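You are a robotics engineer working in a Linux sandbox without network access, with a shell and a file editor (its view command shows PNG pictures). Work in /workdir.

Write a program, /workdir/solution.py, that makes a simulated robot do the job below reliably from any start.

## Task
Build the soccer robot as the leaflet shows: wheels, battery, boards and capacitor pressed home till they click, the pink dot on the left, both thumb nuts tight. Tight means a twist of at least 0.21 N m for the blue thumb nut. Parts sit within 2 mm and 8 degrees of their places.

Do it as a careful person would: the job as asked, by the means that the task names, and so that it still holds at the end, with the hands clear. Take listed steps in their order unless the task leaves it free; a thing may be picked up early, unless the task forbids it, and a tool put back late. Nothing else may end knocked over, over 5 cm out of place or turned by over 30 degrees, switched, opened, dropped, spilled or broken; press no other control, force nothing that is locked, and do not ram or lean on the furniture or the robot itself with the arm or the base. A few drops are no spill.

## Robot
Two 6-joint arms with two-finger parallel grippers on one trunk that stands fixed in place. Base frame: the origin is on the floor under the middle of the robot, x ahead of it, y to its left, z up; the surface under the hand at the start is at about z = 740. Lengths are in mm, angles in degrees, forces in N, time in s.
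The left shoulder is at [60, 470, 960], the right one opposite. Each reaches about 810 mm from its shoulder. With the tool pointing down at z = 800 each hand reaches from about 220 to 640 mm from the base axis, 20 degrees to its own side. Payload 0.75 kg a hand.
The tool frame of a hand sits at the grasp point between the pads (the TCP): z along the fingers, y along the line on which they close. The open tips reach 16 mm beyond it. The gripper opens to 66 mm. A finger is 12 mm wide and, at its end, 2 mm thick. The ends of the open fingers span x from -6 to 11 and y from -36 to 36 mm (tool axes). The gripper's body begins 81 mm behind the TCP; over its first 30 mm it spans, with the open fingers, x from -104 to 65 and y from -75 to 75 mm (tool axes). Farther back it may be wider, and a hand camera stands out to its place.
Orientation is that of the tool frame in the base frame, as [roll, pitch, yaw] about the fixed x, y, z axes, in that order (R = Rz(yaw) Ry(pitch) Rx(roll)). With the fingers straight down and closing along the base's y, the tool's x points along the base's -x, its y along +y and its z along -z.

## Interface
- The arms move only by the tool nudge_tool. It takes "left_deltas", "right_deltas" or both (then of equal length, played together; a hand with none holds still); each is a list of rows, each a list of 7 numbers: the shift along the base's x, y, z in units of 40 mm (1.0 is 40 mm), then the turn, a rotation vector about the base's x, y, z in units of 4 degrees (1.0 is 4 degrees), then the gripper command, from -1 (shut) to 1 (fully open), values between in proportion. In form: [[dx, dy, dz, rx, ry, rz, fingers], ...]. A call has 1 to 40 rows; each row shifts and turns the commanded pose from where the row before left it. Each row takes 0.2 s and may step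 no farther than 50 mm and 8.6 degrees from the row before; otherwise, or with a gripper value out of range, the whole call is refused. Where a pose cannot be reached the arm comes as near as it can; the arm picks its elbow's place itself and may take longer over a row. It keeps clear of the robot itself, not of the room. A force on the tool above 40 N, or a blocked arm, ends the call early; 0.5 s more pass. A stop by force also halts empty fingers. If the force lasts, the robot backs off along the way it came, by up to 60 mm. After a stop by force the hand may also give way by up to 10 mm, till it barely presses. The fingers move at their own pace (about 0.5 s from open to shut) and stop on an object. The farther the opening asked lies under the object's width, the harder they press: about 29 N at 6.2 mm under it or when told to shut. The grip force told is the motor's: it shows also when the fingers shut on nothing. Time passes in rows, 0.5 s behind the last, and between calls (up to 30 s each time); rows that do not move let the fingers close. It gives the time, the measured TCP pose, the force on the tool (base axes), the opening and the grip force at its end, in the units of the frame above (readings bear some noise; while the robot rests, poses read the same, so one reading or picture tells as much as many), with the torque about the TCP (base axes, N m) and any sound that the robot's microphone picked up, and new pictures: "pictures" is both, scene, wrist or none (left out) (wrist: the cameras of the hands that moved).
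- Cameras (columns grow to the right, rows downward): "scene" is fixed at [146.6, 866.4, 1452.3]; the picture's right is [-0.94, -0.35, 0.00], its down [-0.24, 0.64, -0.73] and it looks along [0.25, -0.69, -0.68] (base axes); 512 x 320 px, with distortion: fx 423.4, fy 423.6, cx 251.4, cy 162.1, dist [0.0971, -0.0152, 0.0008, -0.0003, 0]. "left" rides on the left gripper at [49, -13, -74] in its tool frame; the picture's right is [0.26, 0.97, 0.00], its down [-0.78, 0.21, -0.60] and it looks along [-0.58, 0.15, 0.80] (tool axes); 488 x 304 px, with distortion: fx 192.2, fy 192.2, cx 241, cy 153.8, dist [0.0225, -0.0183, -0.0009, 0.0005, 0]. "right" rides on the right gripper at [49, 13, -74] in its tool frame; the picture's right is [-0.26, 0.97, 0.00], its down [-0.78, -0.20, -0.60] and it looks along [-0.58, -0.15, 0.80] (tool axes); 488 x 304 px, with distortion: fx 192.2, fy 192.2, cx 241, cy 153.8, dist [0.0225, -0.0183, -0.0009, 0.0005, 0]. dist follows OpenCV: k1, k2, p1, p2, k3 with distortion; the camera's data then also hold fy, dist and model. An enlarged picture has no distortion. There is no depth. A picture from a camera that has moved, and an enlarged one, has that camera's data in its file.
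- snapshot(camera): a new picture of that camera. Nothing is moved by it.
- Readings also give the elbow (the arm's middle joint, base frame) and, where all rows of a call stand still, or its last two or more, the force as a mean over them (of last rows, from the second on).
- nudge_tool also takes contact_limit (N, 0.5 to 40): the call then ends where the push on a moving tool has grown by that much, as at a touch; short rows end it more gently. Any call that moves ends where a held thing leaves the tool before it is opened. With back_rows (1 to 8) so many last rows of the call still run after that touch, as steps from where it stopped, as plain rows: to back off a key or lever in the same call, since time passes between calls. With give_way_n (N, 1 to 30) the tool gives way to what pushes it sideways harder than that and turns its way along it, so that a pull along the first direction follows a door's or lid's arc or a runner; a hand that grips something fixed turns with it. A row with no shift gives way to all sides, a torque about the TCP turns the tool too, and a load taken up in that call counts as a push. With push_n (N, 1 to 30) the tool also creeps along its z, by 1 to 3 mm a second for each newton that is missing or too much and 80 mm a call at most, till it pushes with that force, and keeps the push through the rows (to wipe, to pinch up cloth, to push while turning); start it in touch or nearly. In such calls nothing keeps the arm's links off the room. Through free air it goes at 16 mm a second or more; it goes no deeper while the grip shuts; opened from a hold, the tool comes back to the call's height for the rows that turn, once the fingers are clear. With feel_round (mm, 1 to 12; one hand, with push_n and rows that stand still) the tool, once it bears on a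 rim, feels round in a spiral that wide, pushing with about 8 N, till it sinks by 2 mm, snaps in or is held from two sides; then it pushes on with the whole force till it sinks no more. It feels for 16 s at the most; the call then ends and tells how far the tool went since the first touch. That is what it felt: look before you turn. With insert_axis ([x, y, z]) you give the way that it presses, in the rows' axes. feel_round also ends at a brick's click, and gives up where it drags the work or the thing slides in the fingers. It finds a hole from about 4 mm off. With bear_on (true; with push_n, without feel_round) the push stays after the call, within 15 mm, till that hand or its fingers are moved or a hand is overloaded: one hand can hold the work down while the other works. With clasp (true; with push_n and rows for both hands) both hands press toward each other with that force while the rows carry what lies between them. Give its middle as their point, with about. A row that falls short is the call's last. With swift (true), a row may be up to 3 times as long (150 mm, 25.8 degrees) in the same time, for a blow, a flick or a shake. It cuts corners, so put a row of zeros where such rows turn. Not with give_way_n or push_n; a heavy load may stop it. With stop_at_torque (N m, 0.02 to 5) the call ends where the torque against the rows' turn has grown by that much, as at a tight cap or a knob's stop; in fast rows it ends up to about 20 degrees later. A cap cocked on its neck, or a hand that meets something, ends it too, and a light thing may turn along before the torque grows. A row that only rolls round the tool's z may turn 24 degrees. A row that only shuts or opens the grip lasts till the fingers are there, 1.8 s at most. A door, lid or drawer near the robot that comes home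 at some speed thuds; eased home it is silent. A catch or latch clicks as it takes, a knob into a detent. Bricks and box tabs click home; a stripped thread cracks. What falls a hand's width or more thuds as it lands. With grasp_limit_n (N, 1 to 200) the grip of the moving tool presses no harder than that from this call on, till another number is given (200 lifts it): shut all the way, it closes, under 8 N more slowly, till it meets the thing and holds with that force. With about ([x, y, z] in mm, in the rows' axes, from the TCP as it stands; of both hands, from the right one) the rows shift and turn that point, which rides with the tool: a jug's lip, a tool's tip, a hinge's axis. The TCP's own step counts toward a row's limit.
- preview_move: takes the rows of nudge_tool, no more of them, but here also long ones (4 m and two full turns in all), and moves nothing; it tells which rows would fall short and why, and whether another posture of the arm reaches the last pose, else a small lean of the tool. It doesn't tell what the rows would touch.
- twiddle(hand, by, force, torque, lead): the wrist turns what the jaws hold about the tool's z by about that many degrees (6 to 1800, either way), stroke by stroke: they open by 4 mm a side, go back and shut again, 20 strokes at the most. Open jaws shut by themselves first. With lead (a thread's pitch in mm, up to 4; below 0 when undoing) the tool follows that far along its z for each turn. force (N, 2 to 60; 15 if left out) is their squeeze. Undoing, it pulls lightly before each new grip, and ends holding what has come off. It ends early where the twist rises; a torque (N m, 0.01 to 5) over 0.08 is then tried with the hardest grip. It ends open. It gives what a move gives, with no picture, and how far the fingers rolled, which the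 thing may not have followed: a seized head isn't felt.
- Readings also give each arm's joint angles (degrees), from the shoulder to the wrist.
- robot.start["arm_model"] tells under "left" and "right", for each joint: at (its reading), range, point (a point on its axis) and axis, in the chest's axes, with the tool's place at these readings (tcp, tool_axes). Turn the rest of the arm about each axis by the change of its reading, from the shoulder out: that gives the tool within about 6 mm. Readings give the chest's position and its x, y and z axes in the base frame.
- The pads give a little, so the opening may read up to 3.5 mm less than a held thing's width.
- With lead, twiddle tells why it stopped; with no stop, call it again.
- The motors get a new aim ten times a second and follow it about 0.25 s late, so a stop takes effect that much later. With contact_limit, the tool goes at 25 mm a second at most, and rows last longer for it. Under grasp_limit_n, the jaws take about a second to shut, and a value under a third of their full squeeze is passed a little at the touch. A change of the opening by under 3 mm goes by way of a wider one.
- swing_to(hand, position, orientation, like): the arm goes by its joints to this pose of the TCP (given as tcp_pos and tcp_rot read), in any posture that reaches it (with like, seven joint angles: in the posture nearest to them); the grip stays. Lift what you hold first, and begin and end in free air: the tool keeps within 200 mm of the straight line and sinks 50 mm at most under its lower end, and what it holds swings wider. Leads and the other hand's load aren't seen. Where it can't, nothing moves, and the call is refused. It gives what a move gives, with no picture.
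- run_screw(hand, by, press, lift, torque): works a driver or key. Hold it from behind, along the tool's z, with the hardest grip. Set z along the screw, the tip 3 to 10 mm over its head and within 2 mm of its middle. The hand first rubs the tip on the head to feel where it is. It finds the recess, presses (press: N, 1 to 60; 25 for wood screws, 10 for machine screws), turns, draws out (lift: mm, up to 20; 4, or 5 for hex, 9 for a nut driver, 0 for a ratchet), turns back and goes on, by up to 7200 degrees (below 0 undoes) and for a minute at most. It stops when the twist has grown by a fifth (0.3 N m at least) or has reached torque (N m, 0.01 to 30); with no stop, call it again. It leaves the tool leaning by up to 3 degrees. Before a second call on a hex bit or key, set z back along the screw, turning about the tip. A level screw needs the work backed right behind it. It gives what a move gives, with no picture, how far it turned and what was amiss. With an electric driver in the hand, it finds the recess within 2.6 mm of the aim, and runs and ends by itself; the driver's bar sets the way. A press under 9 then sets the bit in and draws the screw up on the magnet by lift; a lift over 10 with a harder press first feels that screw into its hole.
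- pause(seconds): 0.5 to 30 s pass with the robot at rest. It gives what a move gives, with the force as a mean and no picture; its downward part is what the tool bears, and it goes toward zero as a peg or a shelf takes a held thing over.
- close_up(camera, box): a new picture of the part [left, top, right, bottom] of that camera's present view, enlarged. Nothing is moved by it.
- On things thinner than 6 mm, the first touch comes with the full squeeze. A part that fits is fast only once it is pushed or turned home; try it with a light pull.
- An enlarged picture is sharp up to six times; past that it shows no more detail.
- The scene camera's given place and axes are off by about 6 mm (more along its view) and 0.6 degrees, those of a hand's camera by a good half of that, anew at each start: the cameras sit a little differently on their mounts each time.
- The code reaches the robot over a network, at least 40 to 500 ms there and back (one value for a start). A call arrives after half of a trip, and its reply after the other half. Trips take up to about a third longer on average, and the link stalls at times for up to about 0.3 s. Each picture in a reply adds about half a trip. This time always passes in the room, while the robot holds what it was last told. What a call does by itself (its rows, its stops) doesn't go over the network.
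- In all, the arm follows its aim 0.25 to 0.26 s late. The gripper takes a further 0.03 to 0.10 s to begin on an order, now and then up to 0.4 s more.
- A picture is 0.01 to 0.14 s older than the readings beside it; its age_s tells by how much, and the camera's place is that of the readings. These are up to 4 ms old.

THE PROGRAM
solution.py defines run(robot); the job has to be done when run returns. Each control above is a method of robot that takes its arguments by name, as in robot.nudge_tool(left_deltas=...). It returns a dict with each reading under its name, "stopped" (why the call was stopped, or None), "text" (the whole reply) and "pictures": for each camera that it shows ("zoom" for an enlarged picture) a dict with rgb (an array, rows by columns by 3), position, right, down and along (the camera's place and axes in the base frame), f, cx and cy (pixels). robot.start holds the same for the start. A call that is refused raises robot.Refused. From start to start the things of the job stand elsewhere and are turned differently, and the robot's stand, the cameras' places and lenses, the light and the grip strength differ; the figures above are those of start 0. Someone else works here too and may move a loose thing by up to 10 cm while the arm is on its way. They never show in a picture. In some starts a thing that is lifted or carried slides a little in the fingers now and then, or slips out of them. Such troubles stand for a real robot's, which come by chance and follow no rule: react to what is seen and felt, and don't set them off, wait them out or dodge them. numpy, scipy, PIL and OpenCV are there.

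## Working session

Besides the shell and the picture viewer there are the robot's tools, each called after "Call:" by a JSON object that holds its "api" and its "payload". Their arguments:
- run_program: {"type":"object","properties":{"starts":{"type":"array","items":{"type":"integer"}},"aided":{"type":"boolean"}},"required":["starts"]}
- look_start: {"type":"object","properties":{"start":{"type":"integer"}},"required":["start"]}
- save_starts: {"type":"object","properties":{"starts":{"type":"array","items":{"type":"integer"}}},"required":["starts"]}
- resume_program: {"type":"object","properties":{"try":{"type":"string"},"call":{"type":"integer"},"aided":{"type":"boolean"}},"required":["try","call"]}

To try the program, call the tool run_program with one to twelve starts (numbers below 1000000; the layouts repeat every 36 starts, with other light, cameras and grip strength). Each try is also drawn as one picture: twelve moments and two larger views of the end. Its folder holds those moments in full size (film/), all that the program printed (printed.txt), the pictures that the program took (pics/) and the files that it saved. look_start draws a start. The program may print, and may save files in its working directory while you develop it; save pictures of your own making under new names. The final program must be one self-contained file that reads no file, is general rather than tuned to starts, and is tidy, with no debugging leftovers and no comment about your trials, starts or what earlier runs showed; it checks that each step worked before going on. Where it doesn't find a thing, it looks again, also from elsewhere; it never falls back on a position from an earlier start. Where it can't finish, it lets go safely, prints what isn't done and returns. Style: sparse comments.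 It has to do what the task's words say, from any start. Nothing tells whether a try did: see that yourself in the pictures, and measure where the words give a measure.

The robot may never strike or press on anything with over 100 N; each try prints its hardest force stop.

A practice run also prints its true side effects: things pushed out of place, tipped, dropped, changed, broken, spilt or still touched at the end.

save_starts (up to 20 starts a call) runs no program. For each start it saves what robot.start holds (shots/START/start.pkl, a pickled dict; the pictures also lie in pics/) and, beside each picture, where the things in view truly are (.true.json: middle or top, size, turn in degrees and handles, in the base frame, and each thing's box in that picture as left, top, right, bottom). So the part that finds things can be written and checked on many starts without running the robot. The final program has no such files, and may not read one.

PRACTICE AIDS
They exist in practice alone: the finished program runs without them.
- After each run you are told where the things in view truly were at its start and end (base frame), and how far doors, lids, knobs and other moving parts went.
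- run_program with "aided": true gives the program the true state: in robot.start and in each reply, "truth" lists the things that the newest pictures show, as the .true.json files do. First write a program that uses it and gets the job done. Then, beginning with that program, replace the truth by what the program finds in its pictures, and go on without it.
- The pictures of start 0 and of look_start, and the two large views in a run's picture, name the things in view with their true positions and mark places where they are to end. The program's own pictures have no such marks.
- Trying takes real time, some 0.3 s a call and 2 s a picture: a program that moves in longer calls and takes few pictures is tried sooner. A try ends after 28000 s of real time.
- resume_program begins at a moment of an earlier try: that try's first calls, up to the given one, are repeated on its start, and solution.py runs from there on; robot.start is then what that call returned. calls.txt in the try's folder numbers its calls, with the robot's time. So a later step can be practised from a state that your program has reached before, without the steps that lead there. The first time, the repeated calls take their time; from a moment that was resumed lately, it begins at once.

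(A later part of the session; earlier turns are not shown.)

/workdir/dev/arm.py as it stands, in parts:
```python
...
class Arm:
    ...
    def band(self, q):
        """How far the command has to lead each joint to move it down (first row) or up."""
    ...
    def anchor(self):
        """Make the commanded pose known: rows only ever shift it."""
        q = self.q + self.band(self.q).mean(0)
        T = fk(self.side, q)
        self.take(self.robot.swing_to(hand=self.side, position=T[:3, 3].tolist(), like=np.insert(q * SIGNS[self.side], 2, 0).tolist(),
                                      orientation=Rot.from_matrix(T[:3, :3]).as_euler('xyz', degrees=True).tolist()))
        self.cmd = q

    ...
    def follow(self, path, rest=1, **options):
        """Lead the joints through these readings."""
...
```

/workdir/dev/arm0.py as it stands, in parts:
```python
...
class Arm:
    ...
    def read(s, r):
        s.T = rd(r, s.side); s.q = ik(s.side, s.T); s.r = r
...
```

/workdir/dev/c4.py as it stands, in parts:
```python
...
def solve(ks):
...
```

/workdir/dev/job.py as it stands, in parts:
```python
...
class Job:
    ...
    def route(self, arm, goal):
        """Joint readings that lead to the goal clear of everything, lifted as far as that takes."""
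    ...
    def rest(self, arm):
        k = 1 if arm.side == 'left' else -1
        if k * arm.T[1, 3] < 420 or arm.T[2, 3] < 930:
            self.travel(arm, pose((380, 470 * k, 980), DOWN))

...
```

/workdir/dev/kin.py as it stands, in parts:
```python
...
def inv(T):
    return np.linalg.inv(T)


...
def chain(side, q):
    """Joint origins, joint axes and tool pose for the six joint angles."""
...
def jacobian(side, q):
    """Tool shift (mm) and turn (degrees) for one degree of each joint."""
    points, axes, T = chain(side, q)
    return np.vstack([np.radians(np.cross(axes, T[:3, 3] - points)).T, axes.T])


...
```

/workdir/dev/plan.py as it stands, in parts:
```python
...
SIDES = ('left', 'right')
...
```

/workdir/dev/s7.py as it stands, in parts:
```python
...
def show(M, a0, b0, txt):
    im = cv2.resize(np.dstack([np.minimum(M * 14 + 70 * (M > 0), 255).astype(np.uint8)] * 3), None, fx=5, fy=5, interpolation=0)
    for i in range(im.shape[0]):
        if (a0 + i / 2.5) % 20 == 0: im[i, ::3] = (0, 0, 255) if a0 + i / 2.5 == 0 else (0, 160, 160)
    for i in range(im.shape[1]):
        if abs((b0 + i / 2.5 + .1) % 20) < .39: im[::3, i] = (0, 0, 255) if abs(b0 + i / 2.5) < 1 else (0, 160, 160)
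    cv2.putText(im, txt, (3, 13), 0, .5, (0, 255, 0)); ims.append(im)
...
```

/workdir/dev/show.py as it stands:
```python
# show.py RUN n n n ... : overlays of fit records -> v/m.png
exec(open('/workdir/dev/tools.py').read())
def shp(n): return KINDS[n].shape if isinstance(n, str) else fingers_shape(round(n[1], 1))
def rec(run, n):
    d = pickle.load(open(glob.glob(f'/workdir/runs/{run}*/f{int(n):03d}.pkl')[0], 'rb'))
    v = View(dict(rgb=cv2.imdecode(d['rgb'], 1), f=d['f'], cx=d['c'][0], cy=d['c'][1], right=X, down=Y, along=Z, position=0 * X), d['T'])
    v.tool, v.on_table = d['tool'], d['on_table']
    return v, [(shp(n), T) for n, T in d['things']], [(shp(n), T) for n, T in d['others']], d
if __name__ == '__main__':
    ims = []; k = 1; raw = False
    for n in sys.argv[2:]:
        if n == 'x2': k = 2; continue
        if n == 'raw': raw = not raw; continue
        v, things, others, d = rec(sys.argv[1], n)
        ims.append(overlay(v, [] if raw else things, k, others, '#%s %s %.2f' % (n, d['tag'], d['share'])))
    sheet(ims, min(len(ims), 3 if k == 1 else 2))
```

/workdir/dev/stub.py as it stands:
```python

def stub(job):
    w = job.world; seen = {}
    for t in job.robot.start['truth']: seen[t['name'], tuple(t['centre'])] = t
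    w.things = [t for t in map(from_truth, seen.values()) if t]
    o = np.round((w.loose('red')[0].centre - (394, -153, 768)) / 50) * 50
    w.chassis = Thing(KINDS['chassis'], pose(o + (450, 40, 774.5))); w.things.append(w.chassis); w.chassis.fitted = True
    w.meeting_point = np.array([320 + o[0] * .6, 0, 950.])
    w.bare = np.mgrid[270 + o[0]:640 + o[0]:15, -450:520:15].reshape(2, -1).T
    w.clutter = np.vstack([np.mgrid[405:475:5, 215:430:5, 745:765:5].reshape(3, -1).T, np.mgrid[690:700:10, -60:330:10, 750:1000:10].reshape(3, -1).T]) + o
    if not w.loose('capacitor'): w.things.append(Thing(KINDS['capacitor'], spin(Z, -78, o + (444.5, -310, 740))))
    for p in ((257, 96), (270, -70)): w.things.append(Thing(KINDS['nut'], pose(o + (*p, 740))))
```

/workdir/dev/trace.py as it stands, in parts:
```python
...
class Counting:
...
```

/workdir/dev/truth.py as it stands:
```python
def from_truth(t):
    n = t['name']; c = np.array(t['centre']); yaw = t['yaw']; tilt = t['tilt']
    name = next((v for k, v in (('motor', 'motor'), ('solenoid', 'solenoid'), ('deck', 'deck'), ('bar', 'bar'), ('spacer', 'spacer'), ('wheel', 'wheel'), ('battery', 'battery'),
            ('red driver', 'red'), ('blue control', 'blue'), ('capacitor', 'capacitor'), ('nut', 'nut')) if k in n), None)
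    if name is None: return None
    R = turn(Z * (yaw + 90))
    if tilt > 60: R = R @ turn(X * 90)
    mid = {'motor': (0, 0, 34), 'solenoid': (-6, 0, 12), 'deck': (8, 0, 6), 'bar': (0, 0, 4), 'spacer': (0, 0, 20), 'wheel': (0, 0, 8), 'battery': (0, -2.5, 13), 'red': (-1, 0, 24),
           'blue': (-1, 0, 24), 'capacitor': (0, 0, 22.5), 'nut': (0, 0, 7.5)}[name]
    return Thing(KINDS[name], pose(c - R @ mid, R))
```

View /workdir/v/m.png

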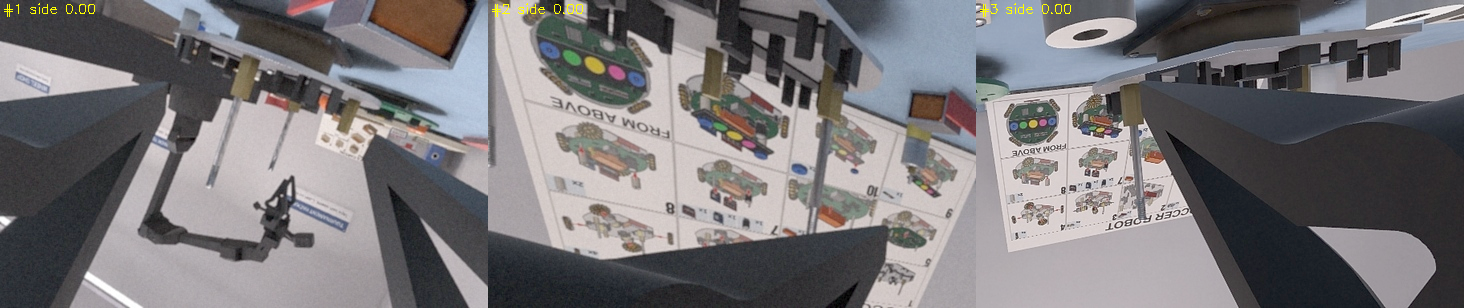

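```bash
cd /workdir && cat > dev/x.py <<'E'
exec(open('/workdir/dev/tools.py').read())
R=pickle.load(open(sys.argv[1]+'/rows.pkl','rb'))
for side in SIDES:
  S=[r for r in R if r[1]==side]
  for p,(t,s,c0,q,f,w),n in zip(S,S[1:],S[2:]):
    c=n[2]
    if any(a<=t<=b for a,b in ((126,153),(201,233),(499,527))):
        P,A,T=chain(s,q); tau=-(np.cross(A,T[:3,3]-P)@f[:3]/1000+A@f[3:])
        print('%.0f'%t,s[0],'dq',(q-p[3]).round(2),'lead',(c-q).round(2),'tau',tau.round(2))
E
./py dev/x.py runs/017_start0 | tr -s ' '
```

```text
126 l dq [-0.05 1.01 0.94 0.01 -1.81 -0.1 ] lead [-0.29 -0.41 -0.06 0.16 -0.22 -0.73] tau [-0.19 1.09 1.13 -0.16 0.41 -0.04]
129 l dq [-0.05 0.14 0.18 0.15 -0.31 -0.11] lead [-0.2 -0.92 0.35 0.14 -0.71 -0.54] tau [-0.16 0.31 0.27 -0.05 0.07 -0. ]
130 l dq [-0.04 -0.03 0.57 0.01 -0.68 0.04] lead [-0.16 -2.75 -0.22 0.13 -0.13 -0.58] tau [-0.38 -1.6 0.61 -0.19 1.37 -0.03]
131 l dq [-0.01 -0.07 0.03 0.02 -0.1 -0.31] lead [-0.16 -2.69 -0.73 0.11 -0.04 -0.27] tau [-0.46 -1.59 0.56 -0.23 1.13 -0.03]
133 l dq [-0. 0.03 -0.19 -0. 0.15 0. ] lead [-0.15 -2.72 -0.54 0.11 -0.08 -0.32] tau [ 0.51 -1.25 0.66 0.09 1.08 -0.03]
135 l dq [-0.01 -0.12 0.07 -0.05 -0.31 0.11] lead [-0.14 -2.09 -0.84 0.06 0.41 -0.41] tau [ 0.04 -0.74 1.17 0.02 1.26 0.01]
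136 l dq [ 0.01 0.28 -0.01 -0.12 0.36 -0.05] lead [-0.16 -0.48 -0.83 0.18 0.18 -0.36] tau [-0.42 -1.4 -3.51 -0.1 -2.42 -0.01]
137 l dq [-0.07 -0.01 -0.02 0.15 0.04 -0.02] lead [-0.09 -2.56 -0.81 0.03 0.16 -0.34] tau [-0.27 -2.56 -0.98 -0.08 0.4 -0.02]
139 l dq [ 0.01 -0.11 -0.11 -0.08 0.29 0.05] lead [-0.1 -2.64 -0.7 0.11 -0.13 -0.38] tau [ 0.52 -2.98 -2.07 0.19 -0.36 -0.02]
141 l dq [ 0.08 -0.01 -0.21 -0.2 -0.15 -0.04] lead [ 0.09 -1.6 -0.66 0. 0.04 -0.31] tau [-0.01 -2.43 -2.67 -0.1 -1.21 -0.05]
142 l dq [-0.01 0.05 -0.17 0.15 0.13 -0.06] lead [-0.1 -0.52 -0.49 -0.03 0.15 -0.25] tau [ 0.11 0.07 -0.02 0.09 -0.14 -0. ]
144 l dq [ 0.01 0.04 0.28 -0.09 -0.12 0.03] lead [-0.11 -0.4 -0.31 -0.06 0.26 -0.28] tau [-0.19 1.12 0.88 -0.16 0.25 -0.02]
145 l dq [ 0.03 0.14 -0.04 0.05 0.25 0.11] lead [-0.14 -0.82 -0.73 0.01 0.01 -0.39] tau [-0.58 -2.57 -3.86 -0.13 -2.17 0.02]
147 l dq [-0.05 -0.04 -0.02 -0.22 -0.02 -0.08] lead [-0.03 -2.8 -0.14 0.01 -0.39 -0.15] tau [-0.22 -1.01 1.63 -0.05 1.91 0.01]
148 l dq [ 0.15 0.07 -0.19 -0. 0.12 0.16] lead [ 0.02 -2.87 0.06 0.14 -0.51 -0.07] tau [ 0.5 -1.77 -0.45 0.24 0.42 0.05]
150 l dq [ 0. -0.09 0.08 0.01 -0.13 -0. ] lead [-0.18 -2.77 -0.02 0.13 -0.38 -0.3 ] tau [-0.58 -0.57 1.58 -0.15 1.65 0.02]
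151 l dq [-0.02 -0.06 0.04 0. 0.02 -0.02] lead [-0.16 -2.71 -0.06 0.13 -0.4 -0.28] tau [ 0.1 -1.34 1.05 0.04 1.52 -0. ]
152 l dq [ 0.02 0.08 0.43 0.11 -0.86 -0.03] lead [-0.18 -0.31 -0.38 0.02 0.09 -0.25] tau [ 0.25 0.58 -0.2 0.11 -0.45 -0. ]
203 l dq [ 0.12 1.21 -1.28 -0.21 1.09 0.79] lead [ 0.06 -0.59 -0.5 -0.42 -0.2 0.05] tau [ 0.52 -0.18 -0.96 -0.14 -0.95 -0.01]
204 l dq [ 0.01 -0.22 0.35 -0.06 -0.33 0.12] lead [-0.19 -2.9 -0.48 -0.36 -0.03 -0.3 ] tau [-2.21 -0.16 3.34 -0.06 3.27 -0.04]
206 l dq [-0.02 -0.1 0.1 0.03 -0.14 0. ] lead [-0.17 -2.53 -0.92 -0.39 0.2 -0.3 ] tau [ 0.05 -2.71 -1.01 -0.41 0.43 -0.02]
207 l dq [ 0.01 -0.02 -0.12 -0.17 0.06 0.06] lead [-0.19 -0.67 -0.8 -0.23 0.14 -0.37] tau [ 1.69 -1.13 -3.13 -0.31 -2.39 0. ]
209 l dq [ 0.15 0.42 -0.32 -0.53 0.41 0.39] lead [ 0.18 -0.27 -1.08 -0.55 0.4 0.1 ] tau [ 2.06 -1.4 -3.7 -0.38 -2.83 -0.05]
210 l dq [ 0.02 -0.03 0.08 -0.07 -0.11 0.07] lead [ 0.16 -0.18 -1.31 -0.57 0.63 -0.16] tau [ 1.35 -1.04 -3.22 -0.45 -2.54 -0.04]
212 l dq [ 0.01 0.08 -0.17 0.03 0.14 0.04] lead [ 0.15 -0.26 -1.14 -0.6 0.49 -0.19] tau [ 1.14 -1.11 -2.91 -0.38 -2.18 0. ]
213 l dq [-0. 0.03 -0.07 0.01 0.03 -0.02] lead [ 0.12 -0.29 -1.07 -0.61 0.47 -0.17] tau [ 1.56 -1.05 -2.88 -0.29 -2.2 -0. ]
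215 l dq [ 0.18 0.28 -0.48 -0.48 0.52 0.34] lead [ 0.07 -0.53 -0.54 -0.43 0.03 -0.18] tau [ 1.02 -0.22 -0.91 0. -0.89 0.01]
217 l dq [ 0. 0.01 0.15 -0.08 -0.16 -0.16] lead [-0.18 -2.78 -0.27 -0.37 0. -0.19] tau [-0.86 -1.69 0.91 -0.2 1.91 -0.01]
218 l dq [-0.06 -0.07 0.02 0.01 0.37 -0.13] lead [-0.13 -3. -0.29 -0.38 -0.22 -0.06] tau [ 0.02 -2.56 -0.63 -0.3 0.82 -0. ]
219 l dq [ 0. 0.03 -0.11 0.02 0.07 -0.05] lead [-0.13 -3.03 -0.18 -0.4 -0.44 -0.01] tau [-1.14 -1.86 0.96 -0.2 1.84 0.03]
222 l dq [-0.01 -0.04 0.07 0.17 -0.14 0. ] lead [-0.14 -0.22 -1.17 -0.13 0.35 -0.33] tau [ 0.62 -0.85 -2.21 -0.37 -1.74 -0.01]
223 l dq [-0.01 0.06 -0.09 0.01 0.02 -0.03] lead [-0.13 -0.27 -1.08 -0.48 0.33 -0.3 ] tau [ 1.28 -1.04 -2.56 -0.33 -2.02 -0.02]
224 l dq [-0.01 0.02 -0.02 -0. -0. -0.01] lead [-0.12 -0.29 -1.06 -0.47 0.33 -0.29] tau [ 0.34 -0.41 -1.95 -0.38 -1.67 0.01]
226 l dq [-0.01 0.06 -0.12 0.02 0.1 0.04] lead [-0.11 -0.35 -0.94 -0.49 0.23 -0.33] tau [ 0.77 -0.62 -2.54 -0.44 -2.12 -0.02]
227 l dq [-0.03 0.55 -0.3 0.02 0.03 -0.01] lead [-0.08 -0.54 -0.58 -0.61 -0.3 -0.05] tau [ 1. -1.09 -3.23 -0.52 -2.71 -0.02]
228 l dq [ 0.06 0.1 0.23 -0.28 -0.78 0.64] lead [ 0.08 -0.26 -0.39 -0.42 0.13 -0.24] tau [-0.31 0.99 0.82 0.05 0.2 0. ]
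230 l dq [-0.02 0.14 -0.11 0.05 0.05 -0.02] lead [-0.13 -0.22 -0.62 -0.51 0.07 -0.27] tau [-0.16 0.64 0.02 -0.09 -0.4 -0.03]
231 l dq [ 0.03 0.27 0.12 -0.1 -0.11 -0.04] lead [-0.15 -0.41 -0.37 -0.43 -0.05 -0.17] tau [ 0.79 -0.81 -3.18 -0.47 -2.56 -0.01]
232 l dq [ 0.02 0.59 -0.14 0.06 -0.27 -0.02] lead [-0.17 -0.47 -0.55 -0.61 -0.24 0.39] tau [ 0.64 -0.95 -3.22 -0.47 -2.74 0.04]
501 r dq [-0.32 1.55 -2.38 1.26 0.89 -1.64] lead [-0.26 -1.16 0.38 0.36 -0.72 -0.36] tau [-0.73 -1.77 -4.15 -0.01 -3.77 0.03]
502 r dq [-0.12 -0.05 0.1 0.27 -0.04 0.13] lead [-0.22 -3.65 1.15 0.09 -0.92 0.1 ] tau [ 0.1 2.04 4.04 -0.05 3.48 0. ]
504 r dq [-0.09 -0.02 0.04 -0.41 -0.02 -0.02] lead [-0.12 -3.63 1.11 0.01 -0.9 -0.45] tau [ 0.1 2.63 3.49 -0.18 2.65 -0.04]
505 r dq [-0.02 -0.01 -0.04 0.48 0.07 -0.2 ] lead [-0.11 -3.62 1.15 0.01 -0.97 -0.25] tau [-0.23 2.42 4.41 -0.16 3.72 0.01]
507 r dq [ 0.01 0.47 -1.14 -0.78 0.44 0.64] lead [-0.1 -1.1 0.24 0.21 -0.44 -0.05] tau [-0.49 -2.45 -4.42 -0.07 -3.8 -0.01]
509 r dq [-0. 0.01 -0.01 0.46 0.38 -0.52] lead [-0.1 -3.51 1.13 0.09 -0.88 -0.24] tau [-0.36 -0.21 -0.79 -0. -0.72 -0. ]
510 r dq [-0.04 -0. -0.14 0.04 0.1 0.18] lead [-0.06 -3.51 1.27 -0.2 -1.14 0.18] tau [-0.31 -0.54 -1.2 -0.08 -1.03 0. ]
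511 r dq [ 0.14 -0.03 -0.03 -0.55 -0.02 0.04] lead [-0.05 -3.47 1.3 0.35 -1.11 -0.31] tau [ 0.68 1.7 2.98 0.02 2.48 -0.02]
514 r dq [ 0.01 -0.1 0.53 0.4 -0.62 -0.08] lead [-0.18 -3.65 1.4 0.2 -1.08 -0.17] tau [0.28 2.75 4.61 0.01 3.8 0.02]
515 r dq [-0.02 0.07 -0.2 0.05 0.19 0.19] lead [-0.17 -3.72 1.59 0.04 -1.44 0.1 ] tau [-0.01 -0.28 -0.84 0. -0.74 0.01]
516 r dq [-0.01 -0.23 0.65 -0.01 -0.7 -0.13] lead [-0.16 -3.49 0.94 0.05 -0.74 -0.31] tau [ 0.26 2.87 4.81 -0.17 3.94 -0.06]
518 r dq [-0. -0.04 0.38 -0.05 -0.17 0.27] lead [-0.15 -3.46 0.74 0.1 -0.59 -0.16] tau [0.63 2.46 4.14 0.05 3.4 0.04]
520 r dq [-0.01 -0.86 2.38 0.28 -0.87 -0.68] lead [-0.08 -3.78 0.7 0.03 -0.83 -0.12] tau [-0.51 3.3 5.55 -0.28 4.36 -0.03]
521 r dq [ 0.01 -0.05 0.02 -0.05 -0.03 0.44] lead [ 0.03 -3.89 0.71 -0.02 -0.83 -0.01] tau [ 0.42 0.91 1.58 0.04 1.29 -0.01]
523 r dq [ 0.05 -0.07 -0.13 -0.46 0.01 -0.03] lead [-0.09 -3.82 0.84 0.43 -0.84 -0.47] tau [ 0.31 3.4 5.61 -0.1 4.39 -0.03]
524 r dq [-0.02 -0.19 0.33 0.23 -0.18 -0.08] lead [-0.12 -3.62 0.51 0.26 -0.67 -0.39] tau [-0.22 1.72 2.82 -0.15 2.18 -0.03]
525 r dq [ 0.01 0.15 0.18 0.11 -0.95 -0.11] lead [-0.13 -0.86 0.69 0.2 -0.55 -0.39] tau [-0.08 1.92 1.42 -0.05 0.47 -0. ]
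527 r dq [-0.06 0.09 0.58 0.08 -0.47 -0.06] lead [-0.06 -0.83 0.2 0.14 -0.28 -0.36] tau [ 0.3 -0.76 -2.6 0.15 -2.44 0. ]
```

```bash
cd /workdir && cat > dev/t8.py <<'E'

def run(robot):
    job = Job(Counting(robot)); stub(job); out = []
    for a in job.arms.values(): a.anchor()
    a = job.arms['left']; job.rest(job.arms['right'])
    send0 = a.send
    def send(commands, **k):
        c0 = a.cmd.copy(); r = send0(commands, **k); out.append((tag, c0, np.array(commands), a.q.copy(), r['clock'], np.r_[r['left_force'], r['left_ft_torque']])); return r
    a.send = send
    for q0 in ((-45, 40, 55, 0, 80, 0), (-40, 55, 28, 20, 60, 30)):
        tag = 'go'; a.follow(job.route(a, np.array(q0, float)))
        base = a.q + a.band(a.q).mean(0); a.send([base] * 2)
        J = jacobian('left', a.q); w = np.linalg.svd(J / np.array([1, 1, 1, .3, .3, .3])[:, None])[2][-1]; w = np.array([0, -.5, 1, 0, -.5, 0]) if abs(q0[3]) < 1 else w / w[2]
        tag = 'weak'
        for s in list(np.arange(1, 7)) + list(np.arange(5, -7, -1)) + list(np.arange(-5, 1)): a.send([base + w * s * 0.3])
        tag = 'dither'
        a.send([base + w * 1.0])
        for k in range(6): a.send([base + w + np.array([0, .6 * (-1) ** k, 0, 0, 0, 0])])
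        tag = 'j5'
        for s in (1, 2, 3, 4, 3, 2, 1, 0, -1, -2): a.send([base + w + np.array([0, 0, 0, 0, .1 * s, 0])])
        tag = 'wait'; a.send([a.cmd] * 10)
    pickle.dump(out, open('out.pkl', 'wb'))
E
./mk truth.py stub.py t8.py; cat > dev/x.py <<'E'
exec(open('/workdir/dev/tools.py').read())
O=pickle.load(open(glob.glob('runs/020*/out.pkl')[0],'rb')); b=None
for tag,c0,C,q,t,f in O:
    if tag=='go': b=None; continue
    if b is None: b=c0; print('base',b)
    print(tag[:2], (C[-1]-b)[[1,2,4]].round(2), (q-b)[[1,2,3,4]].round(2))
E
```

```text
(no output)
```

Call:
{"api": "run_program", "payload": {"starts": [0], "aided": true}}

```text
start 0: the program ran to its end; ended at 120 s after 91 calls; force stops 0; side effects: none; picture: runs/020_start0/film.png
truly, at the start (base frame, mm): gear motor middle [363.0, 320.0, 774.0], turned -22.0 degrees; gear motor middle [266.0, 408.0, 774.0], turned 68.0 degrees; gear motor middle [402.0, 493.0, 774.0], turned 175.0 degrees; gear motor middle [614.0, 193.0, 774.0], turned 171.0 degrees; kicker solenoid middle [538.0, 191.0, 752.0], turned -128.0 degrees; green circuit deck middle [533.0, -185.0, 766.0], turned -90.0 degrees; black marker bar middle [312.0, -214.0, 756.0], turned -91.0 degrees; white spacer middle [324.0, 0.0, 760.0], turned 126.0 degrees; white spacer middle [312.0, -97.0, 760.0], turned -149.0 degrees; yellow robot wheel middle [316.0, 101.0, 748.0], turned 0.0 degrees; yellow robot wheel middle [303.0, 208.0, 748.0], turned -36.0 degrees; yellow robot wheel middle [334.0, 429.0, 748.0], turned -77.0 degrees; yellow robot wheel middle [602.0, 338.0, 748.0], turned 90.0 degrees; orange battery middle [592.0, -374.0, 753.0], turned -86.0 degrees; red driver board middle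 [394.0, -153.0, 768.0], turned -90.0 degrees; blue control board middle [394.0, -229.0, 768.0], turned -90.0 degrees
truly, at the end (base frame, mm): gear motor middle [363.0, 320.0, 774.0], turned -22.0 degrees; gear motor middle [266.0, 408.0, 774.0], turned 68.0 degrees; gear motor middle [402.0, 493.0, 774.0], turned 175.0 degrees; gear motor middle [614.0, 193.0, 774.0], turned 171.0 degrees; kicker solenoid middle [538.0, 191.0, 752.0], turned -128.0 degrees; green circuit deck middle [533.0, -185.0, 766.0], turned -90.0 degrees; white spacer middle [324.0, 0.0, 760.0], turned 126.0 degrees; white spacer middle [312.0, -97.0, 760.0], turned -149.0 degrees; yellow robot wheel middle [316.0, 101.0, 748.0], turned 0.0 degrees; yellow robot wheel middle [303.0, 208.0, 748.0], turned -36.0 degrees; yellow robot wheel middle [334.0, 429.0, 748.0], turned -77.0 degrees; yellow robot wheel middle [602.0, 338.0, 748.0], turned 90.0 degrees; orange battery middle [592.0, -374.0, 753.0], turned -86.0 degrees; blue control board middle [394.0, -229.0, 768.0], turned -90.0 degrees; black capacitor middle [444.0, -311.0, 762.0], turned -178.0 degrees; blue thumb nut middle [255.0, 99.0, 747.0], turned -84.0 degrees
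```

```bash
cd /workdir && ./py dev/x.py | tr -s ' ' | paste - - 
```

```text
base [-44.83 38.41 54.56 -0.29 80.03 0.31]	we [-0.15 0.3 -0.15] [ 1.49 0.23 -0.02 -0.04]
we [-0.3 0.6 -0.3] [ 1.44 0.35 -0.02 -0.1 ]	we [-0.45 0.9 -0.45] [ 1.49 0.73 -0.02 -0.03]
we [-0.6 1.2 -0.6] [ 1.44 1.03 -0.02 -0.28]	we [-0.75 1.5 -0.75] [ 1.45 1.39 -0.02 -0.44]
we [-0.9 1.8 -0.9] [ 1.43 1.42 -0.02 -0.46]	we [-0.75 1.5 -0.75] [ 1.39 1.49 -0.02 -0.49]
we [-0.6 1.2 -0.6] [ 1.37 1.51 -0.02 -0.49]	we [-0.45 0.9 -0.45] [ 1.38 1.43 -0.02 -0.42]
we [-0.3 0.6 -0.3] [ 1.4 1.37 -0.02 -0.48]	we [-0.15 0.3 -0.15] [ 1.37 0.89 -0.03 -0.17]
we [0. 0. 0.] [ 1.33 0.61 -0.02 -0.05]	we [ 0.15 -0.3 0.15] [ 1.36 0.5 -0.02 0.03]
we [ 0.3 -0.6 0.3] [ 1.39 -0.16 -0.02 0.35]	we [ 0.45 -0.9 0.45] [ 1.3 -0.38 -0.03 0.47]
we [ 0.6 -1.2 0.6] [ 1.35 -0.51 -0.03 0.55]	we [ 0.75 -1.5 0.75] [ 1.41 -1.07 -0.02 0.84]
we [ 0.9 -1.8 0.9] [ 1.47 -1.21 -0.03 0.93]	we [ 0.75 -1.5 0.75] [ 1.49 -1.26 -0.03 0.96]
we [ 0.6 -1.2 0.6] [ 1.43 -1.15 -0.03 0.81]	we [ 0.45 -0.9 0.45] [ 1.53 -1.31 -0.02 0.97]
we [ 0.3 -0.6 0.3] [ 1.51 -0.84 -0.02 0.62]	we [ 0.15 -0.3 0.15] [ 1.49 -0.52 -0.02 0.52]
we [0. 0. 0.] [ 1.41 -0.05 -0.02 0.23]	di [-0.5 1. -0.5] [ 1.51 0.74 -0.02 -0.17]
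di [ 0.1 1. -0.5] [ 1.42 1.02 -0.12 -0.45]	di [-1.1 1. -0.5] [ 1.46 1. -0.12 -0.37]
di [ 0.1 1. -0.5] [ 1.4 1.36 0.08 -0.87]	di [-1.1 1. -0.5] [ 1.45 1.28 0.08 -0.34]
di [ 0.1 1. -0.5] [ 1.42 1.24 0.09 -0.27]	di [-1.1 1. -0.5] [ 1.37 1.24 -0.02 -0.22]
j5 [-0.5 1. -0.4] [ 1.34 1.31 -0.02 -0.35]	j5 [-0.5 1. -0.3] [ 1.35 1.23 -0.02 -0.29]
j5 [-0.5 1. -0.2] [ 1.31 1.3 -0.02 -0.32]	j5 [-0.5 1. -0.1] [ 1.31 1.29 -0.03 -0.31]
j5 [-0.5 1. -0.2] [ 1.27 1.36 -0.03 -0.34]	j5 [-0.5 1. -0.3] [ 1.27 1.36 -0.03 -0.34]
j5 [-0.5 1. -0.4] [ 1.27 1.35 -0.03 -0.33]	j5 [-0.5 1. -0.5] [ 1.32 1.2 -0.03 -0.23]
j5 [-0.5 1. -0.6] [ 1.27 0.9 0.08 -0.18]	j5 [-0.5 1. -0.7] [ 1.21 1.11 0.08 -0.54]
wa [-0.5 1. -0.7] [ 1.19 1.13 0.08 -0.53]	base [-39.91 53.38 26.9 19.49 60.57 30.77]
we [-0.14 0.3 -0.18] [1.95 0.65 0.02 0.16]	we [-0.29 0.6 -0.36] [2.05 0.54 0.01 0.03]
we [-0.43 0.9 -0.54] [ 1.93 1.27 0.05 -0.4 ]	we [-0.58 1.2 -0.72] [ 1.94 1.24 0.05 -0.37]
we [-0.72 1.5 -0.9 ] [ 1.91 1.29 0.05 -0.39]	we [-0.87 1.8 -1.08] [ 1.88 1.3 0.04 -0.38]
we [-0.72 1.5 -0.9 ] [ 1.8 1.45 -0.01 -0.52]	we [-0.58 1.2 -0.72] [ 1.78 1.42 -0.02 -0.49]
we [-0.43 0.9 -0.54] [ 1.8 1.36 -0.03 -0.44]	we [-0.29 0.6 -0.36] [ 1.76 1.4 -0.04 -0.45]
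we [-0.14 0.3 -0.18] [ 1.74 1.22 0.1 -0.41]	we [0. 0. 0.] [ 1.78 1.09 0.02 -0.4 ]
we [ 0.14 -0.3 0.18] [ 1.87 0.82 -0.02 -0.23]	we [ 0.29 -0.6 0.36] [ 1.63 1.2 0.12 -0.41]
we [ 0.43 -0.9 0.54] [ 1.55 -0.16 -0.23 0.58]	we [ 0.58 -1.2 0.72] [ 1.55 -0.6 -0.38 0.77]
we [ 0.72 -1.5 0.9 ] [ 1.58 -0.7 -0.28 0.79]	we [ 0.87 -1.8 1.08] [ 1.54 -0.63 -0.33 0.69]
we [ 0.72 -1.5 0.9 ] [ 1.62 -0.82 -0.35 0.79]	we [ 0.58 -1.2 0.72] [ 1.63 -0.86 -0.36 0.82]
we [ 0.43 -0.9 0.54] [ 1.68 -0.97 -0.37 0.87]	we [ 0.29 -0.6 0.36] [ 1.7 -1.01 -0.38 0.9 ]
we [ 0.14 -0.3 0.18] [ 1.78 -0.62 -0.36 0.85]	we [0. 0. 0.] [ 1.69 -0.4 -0.34 0.72]
di [-0.48 1. -0.6 ] [ 1.69 -0.14 -0.32 0.51]	di [ 0.12 1. -0.6 ] [ 1.9 1.39 -0.18 -0.6 ]
di [-1.08 1. -0.6 ] [ 1.72 2.01 -0.11 -0.97]	di [ 0.12 1. -0.6 ] [ 1.49 1.06 -0.34 -0.24]
di [-1.08 1. -0.6 ] [ 1.45 1.23 -0.31 -0.37]	di [ 0.12 1. -0.6 ] [ 1.54 1.95 -0.24 -0.83]
di [-1.08 1. -0.6 ] [ 1.19 3.07 0.08 -1.53]	j5 [-0.48 1. -0.5 ] [ 0.92 2.01 -0.04 -0.55]
j5 [-0.48 1. -0.4 ] [ 0.92 1.48 -0.25 -0.19]	j5 [-0.48 1. -0.3 ] [ 0.9 1.49 -0.13 -0.22]
j5 [-0.48 1. -0.2 ] [ 0.85 2.14 -0.25 -0.51]	j5 [-0.48 1. -0.3 ] [ 0.8 2.07 -0.18 -0.35]
j5 [-0.48 1. -0.4 ] [ 0.9 0.92 -0.19 0.15]	j5 [-0.48 1. -0.5 ] [ 0.84 1.49 -0.09 -0.28]
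j5 [-0.48 1. -0.6 ] [ 0.68 1.36 -0.05 -0.24]	j5 [-0.48 1. -0.7 ] [ 0.86 1.01 -0.08 -0.08]
j5 [-0.48 1. -0.8 ] [ 0.96 0.58 -0.02 -0. ]	wa [-0.48 1. -0.8 ] [ 0.99 0.6 -0.08 -0.08]
```

```bash
cd /workdir && cat > dev/x.py <<'E'
exec(open('/workdir/dev/tools.py').read())
R=pickle.load(open(sys.argv[1]+'/rows.pkl','rb'))
contact=[(153,168),(231,245),(349,354),(412,424),(527,700)]
for side in SIDES:
  S=[r for r in R if r[1]==side]; A=[];y=[];js=[]
  for p,(t,s,c0,q,f,w),n in zip(S,S[1:],S[2:]):
    c=n[2]
    if any(a<=t<=b for a,b in contact) or t<3: continue
    d=q-p[3]; P,Ax,T=chain(s,q); Ji=np.linalg.inv(jacobian(s,q))
    out=np.linalg.norm((np.vstack([P[2:4],T[:3,3]])-P[0])[:,:2],axis=1); load=out@(.3,.4,.3)/400
    for j in range(6):
        if abs(d[j])>(.25,.4,.8,.5,.6,.5)[j] and abs(d[j])<12 and q[2]>35:
            r=np.zeros(20); r[j]=1; r[6+j]=np.sign(d[j]); r[12:15]=Ji[j,:3]; r[15:18]=Ji[j,3:]@T[:3,:3]
            if j==1: r[18]=load-1.2; r[19]=(load-1.2)*np.sign(d[j])
            A.append(r); y.append((c-q)[j]); js.append(j)
  A=np.array(A);y=np.array(y);js=np.array(js); w=np.ones(len(y))
  for it in range(5):
    x=np.linalg.solve(A.T@(A*w[:,None])+np.diag([.05]*12+[.02]*3+[.05]*3+[.01]*2),A.T@(w*y)); e=y-A@x; w=1/(1+(e/.4)**2)
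  print(side,len(y),'bias',x[:6],'half',x[6:12],'off',x[12:18],'load',x[18:]); print([ (int((js==j).sum()),e[js==j].std().round(2)) for j in range(6)])
E
./py dev/x.py runs/017_start0
```

```text
left 149 bias [ 0.02 -1.62 -0.51 -0.06  0.08 -0.07] half [0.12 1.33 0.3  0.01 0.05 0.12] off [-0.86 -0.17 -0.23 -0.04 -0.02 -0.07] load [-1.48  0.79]
[(15, np.float64(0.04)), (40, np.float64(0.4)), (24, np.float64(0.25)), (15, np.float64(0.22)), (37, np.float64(0.23)), (18, np.float64(0.22))]
right 65 bias [-0.07 -1.58 -0.62  0.21 -0.01 -0.09] half [0.19 1.34 0.22 0.21 0.13 0.03] off [-0.57 -1.52 -0.09 -0.02  0.12 -0.09] load [-2.05  0.83]
[(7, np.float64(0.06)), (14, np.float64(0.13)), (12, np.float64(0.2)), (6, np.float64(0.13)), (20, np.float64(0.15)), (6, np.float64(0.09))]
```

```bash
cd /workdir && ./py dev/show.py 017_start0 57 58 60 66 25 46 86 87 77
```

```text
(no output)
```

View /workdir/v/m.png

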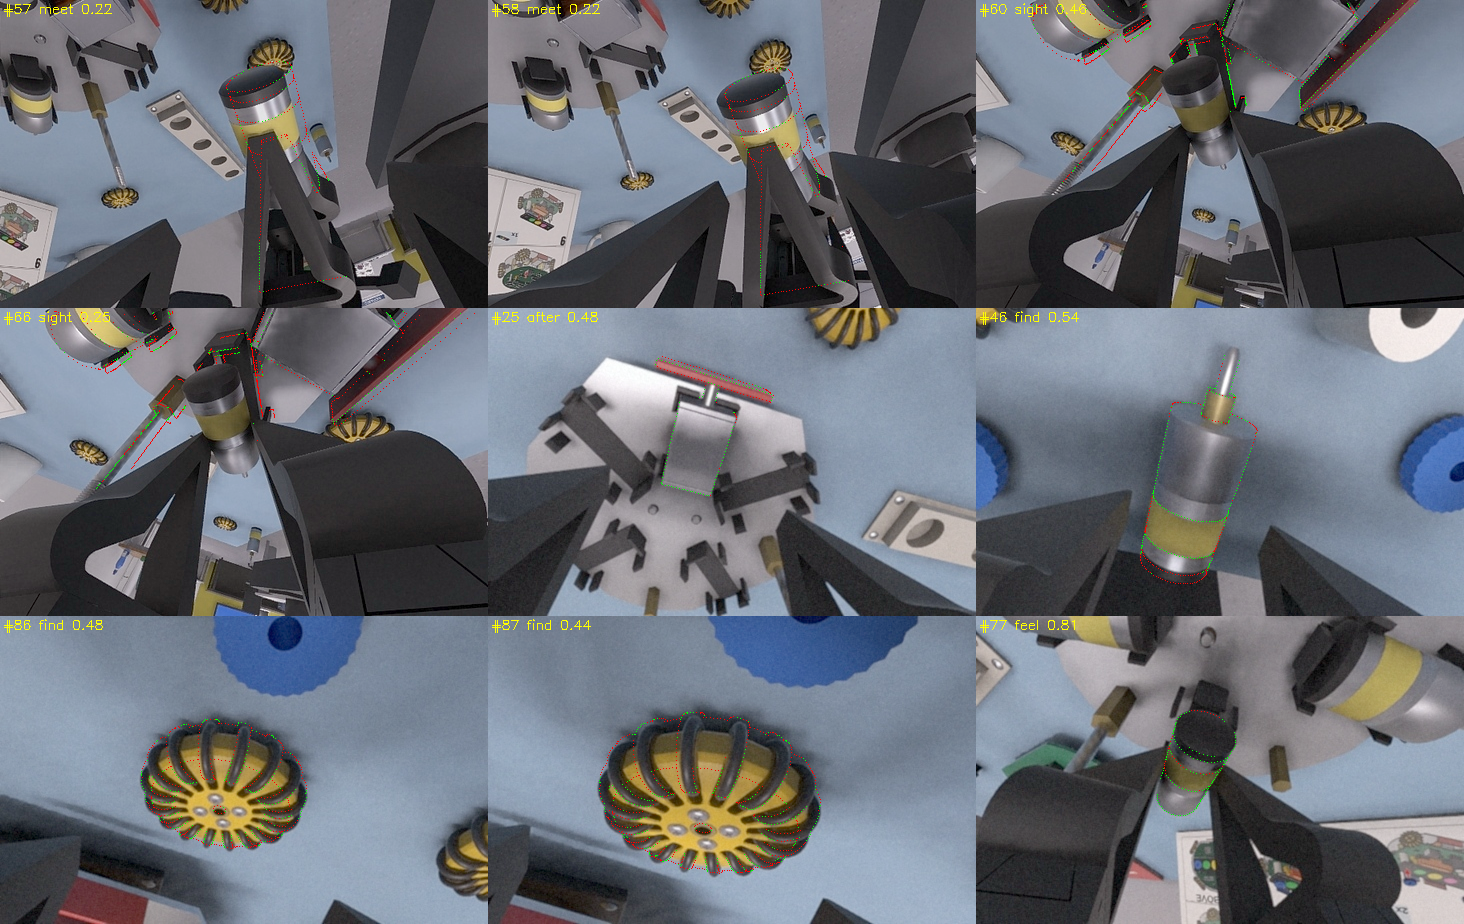

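```bash
cd /workdir && cat > dev/x.py <<'E'
exec(open('/workdir/dev/show.py').read().split("if __name__")[0])
ims=[]
for n,box in ((87,(90,80,350,280)),(68,(378,95,488,205)),(52,(335,175,450,265))):
    v,*_=rec('017_start0',n); im=v.rgb[box[1]:box[3],box[0]:box[2],::-1]; k=520/im.shape[0]*(1 if n==87 else .8)
    ims.append((255*(cv2.resize(im,None,fx=k,fy=k,interpolation=cv2.INTER_CUBIC)/255.)**.7).astype(np.uint8))
h=max(i.shape[0] for i in ims); cv2.imwrite('v/m.png',np.hstack([np.pad(i,((0,h-i.shape[0]),(0,0),(0,0))) for i in ims]))
E
./py dev/x.py; grep -n -A12 "def wheel" dev/m_parts.py; ls v
```

```text
9:def wheel(P):
10-    s = Shape(); p = o(P)
11-    s.cyl(p.r, p.z0, p.z1, 'yellow', edges='s'); s.cyl(p.r2, p.z1, p.z2, 'yellow', edges='t')
12-    for k in range(16): s.cyl(p.rr, -p.t, p.t, 'black', spin(Z, 22.5 * k) @ spin(X, 90, (p.rc, 0, p.zc)))
13-    s.dot(p.rh, 0, 0, p.z2, 'hole')
14-    return s.done()
15-def solenoid(P):
16-    s = Shape(); p = o(P)
17-    s.box(-p.a, p.a, -p.b, p.b, 0, p.h, 'steel'); s.box(p.x0, p.x1, -p.w, p.w, p.z0, p.z1, 'red'); s.cyl(p.r, p.x1, -p.a, 'steel', spin(Y, 90, (0, 0, p.zc)), 's')
18-    return s.done()
19-def nut(P):
20-    s = Shape(); p = o(P)
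21-    s.cyl(p.r, p.z0, p.h, 'blue'); s.cyl(p.r0, 0, p.z0, 'blue'); s.dot(p.rh, 0, 0, p.h, 'hole')
all.png
arms0.pkl
cal0.pkl
ch0.pkl
ch1.pkl
ch2.pkl
dk1.pkl
m.png
parts.png
s0.png
s1.png
```

View /workdir/v/m.png

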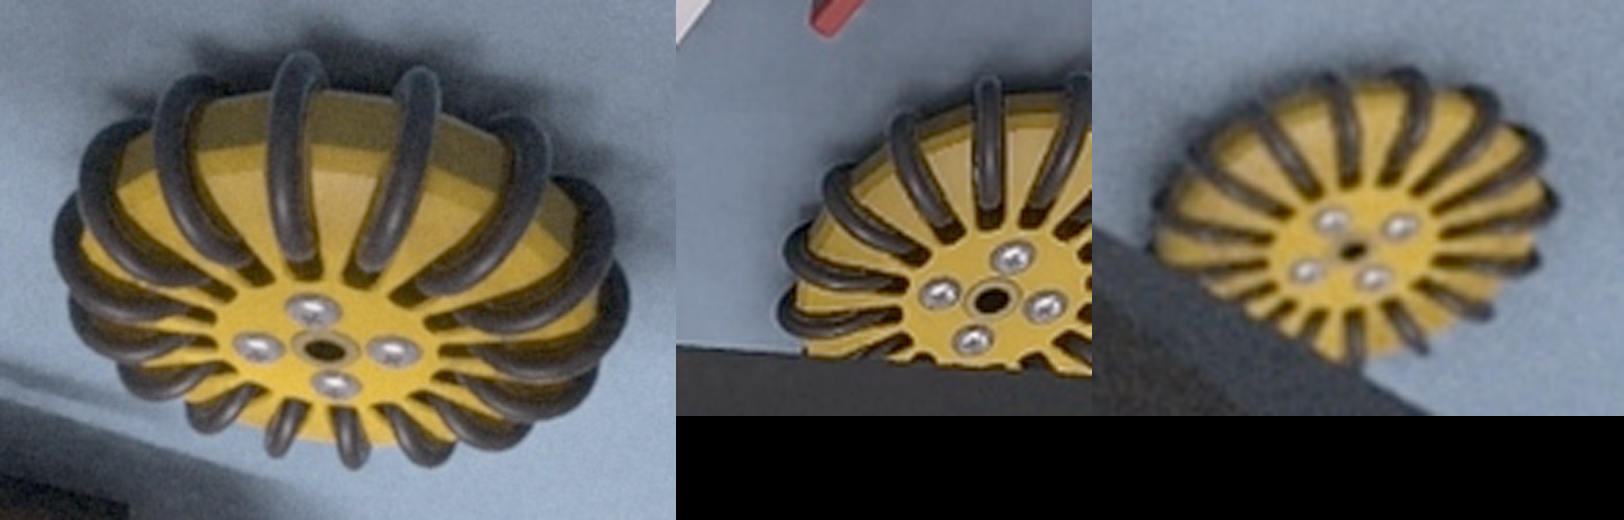

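```bash
cd /workdir && sed -n '1,8p;40,91p' dev/m_parts.py | cut -c1-260
```

```text
exec(open('/workdir/dev/tools.py').read())
A, C = arms0()
def o(P): return type('p', (), P)
def motor(P):
    s = Shape(); p = o(P)
    s.cyl(p.r0, 0, p.z1, 'black'); s.cyl(p.r1, p.z1, p.z2, 'steel', edges='s'); s.cyl(p.r1 + .05, p.z2, p.z3, 'yellow'); s.cyl(p.r1, p.z3, p.z4, 'steel', edges='s')
    s.cyl(p.r2, p.z4, p.z5, 'steel', edges='ts'); s.cyl(p.rb, p.z5, p.z6, 'brass'); s.cyl(p.rs, p.z6, p.z7, 'steel', edges='s')
    return s.done()
            s.box(-p.cx, p.x0, p.cp - p.cw, p.cp + p.cw, p.c0, p.c1, 'black'); s.box(-p.sx, p.x0, p.sp - p.sw, p.sp + p.sw, p.s0, p.s1, 'steel')
        return s.done()
    return f
def battery(P):
    s = Shape(); p = o(P)
    s.box(-p.a, p.a, -p.b, p.b, 0, p.h, 'orange'); s.box(-p.tw, p.tw, -p.t, -p.b, p.t0, p.t1, 'yellow')
    return s.done()
def capacitor(P):
    s = Shape(); p = o(P)
    s.cyl(p.r, p.z0, p.h, 'black'); s.dot(p.rt, 0, 0, p.h, 'grey'); s.box(-3, 3, -p.pw, p.pw, 0, p.z0, 'black'); s.box(-p.kx, -3, -p.kw, p.kw, 0, p.kh, 'black')
    return s.done()
JOBS = dict(
 motor=(motor, dict(r0=12.4, z1=4, r1=12.2, z2=11, z3=23, z4=31, r2=12.5, z5=51, rb=3.5, z6=56, rs=2, z7=66), (2, 5), 'left', (402, 493, 0), [0]),
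 wheel=(wheel, dict(r=24.5, z0=4, z1=12, r2=23, z2=14, rr=8, t=1.3, rc=20, zc=8, rh=2.3), (7, 10), 'left', (334, 429, 0), [0, 7, 14]),
 solenoid=(solenoid, dict(a=20, b=13, h=24, x0=-34, x1=-31, w=26, z0=3, z1=21, r=2.5, zc=12), (12, 15), 'left', (542, 188, 0), [-38]),
 nut=(nut, dict(r=14.5, z0=3, h=14, r0=8, rh=3.2), (17, 20), 'left', None, [0]),
 spacer=(spacer, dict(r=9, h=40, rh=3.5), (24, 26), 'right', (312, -97, 0), [0]),
 bar=(bar, dict(a=22, b=82, h=8, d=32, r1=12.5, r2=15), (29, 31), 'right', (312, -214, 12), [-1]),
 red=(board('red'), dict(x0=-.8, x1=.8, w=24, z0=10, h=48, pw=20, kx=5, kw=2.8, kh=9, cx=3, cp=11, cw=4.5, c0=27, c1=37, sx=3, sw=16, s0=16, s1=21), (34, 36), 'right', (395, -153, 4), [0]),
 blue=(board('blue'), dict(x0=-.8, x1=.8, w=18, z0=10, h=48, pw=14, kx=5, kw=2.8, kh=9, cx=2.5, cp=7, cw=7, c0=21, c1=35, sx=3.5, sp=-10, sw=6, s0=19, s1=37), (39, 41), 'right', (395, -229, 4), [0]),
 battery=(battery, dict(a=16, b=35, h=26, tw=6, t=40, t0=2, t1=9), (44, 46), 'right', (592, -372, 0), [4, 184]),
 capacitor=(capacitor, dict(r=11, z0=10, h=45, rt=8.5, pw=8, kx=5, kw=2.8, kh=9), (49, 51), 'right', None, range(0, 360, 30)))
ims = []
for name in sys.argv[1:] or JOBS:
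    build, P, ns, side, at, yaws = JOBS[name]
    V = [calview(A[side], loadpic(f'runs/007_start0/pics/{n:03d}_zoom.png'), 60 * (n == ns[1] and n > 4)) for n in ns]
    if at is None:
        u, z = {'nut': ((488 - 335, 308 - 108), 14), 'capacitor': ((488 - 310, 308 - 172), 45)}[name]
        r = V[0].rays(np.array([u], float))[0]; e = V[0].T[:3, 3]; at = (*(e + r * (740 + z - e[2]) / r[2])[:2], 0)
    z0 = 740.3 + at[2]; sl = (6, 6, .4, .1, .1, 8)
    best = max((fit(V, build(P), spin(Z, y, (at[0], at[1], z0)), slack=sl, reach=4) for y in yaws), key=lambda r: r[1])
    T = best[0]; free = list(P); P0 = dict(P); n = len(free); sh = [np.zeros(6), np.zeros(6)]; Ts = [T, T]
    for it in range(8):
        r = max(2., 9 / 1.35 ** it); shape = build(P); var = [build({**P, k: P[k] + .02}) for k in free]
        H = np.diag(np.r_[[1 / 2.] * n, 1e-3, 1e-3, 30, 1e3, 1e3, 1e-2, [8] * 3, [200] * 3, [8] * 3, [200] * 3]); g = np.zeros(n + 18)
        g[:n] = -np.array([P[k] - P0[k] for k in free]) / 2.; g[n + 2] = -30 * (T[2, 3] - z0); g[n + 6:] = -np.diag(H)[n + 6:] * np.ravel(sh)
        c = apply(T, shape.mid); hit = tot = 0
        for i, view in enumerate(V):
            t = nudged(T, sh[i], c); e = Edges(view, shape, t, gap=3, most=2000); W, uv, across, off, q = e.search(t, r, 1.)
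            eye = apply(inv(t), view.T[:3, 3])
            Jp = np.array([((view.project(apply(t, s.outline(eye, 1, e.counts)[0][e.index])) - uv) * across).sum(1) / .02 for s in var]).T; Jp[np.abs(Jp) > 60] = 0
            Jt = edge_rows(view, W, across, c); J = np.c_[Jp, Jt, Jt * (i == 0), Jt * (i == 1)]
            w = e.weight * q / (1 + (off / (.5 * r)) ** 2) ** 2 / 2
            H += J.T @ (J * w[:, None]); g += J.T @ (w * off); tot += e.weight.sum(); hit += (e.weight * (q > .25) * (np.abs(off) < 1.3)).sum()
        d = np.linalg.solve(H, g)
        for k, v in zip(free, d): P[k] += v
        T = nudged(T, d[n:n + 6], c); sh = [sh[0] + d[n + 6:n + 12], sh[1] + d[n + 12:]]
    print(name, '%.2f' % (hit / tot), T[:3, 3], rotvec(T)[2].round(1), ' '.join(f'{k}={P[k]:.2f}' for k in free), sh[0][:3] - sh[1][:3])
    for i, v in enumerate(V):
        t = nudged(T, sh[i], c); im = overlay(v, [(build(P), t)], 1)[::-1, ::-1]; u = (v.size - v.project(apply(t, shape.mid))).astype(int)
        x0 = np.clip(u[0] - 160, 0, 168); ims.append(im[:, x0:x0 + 320])
sheet(ims, 6)
```

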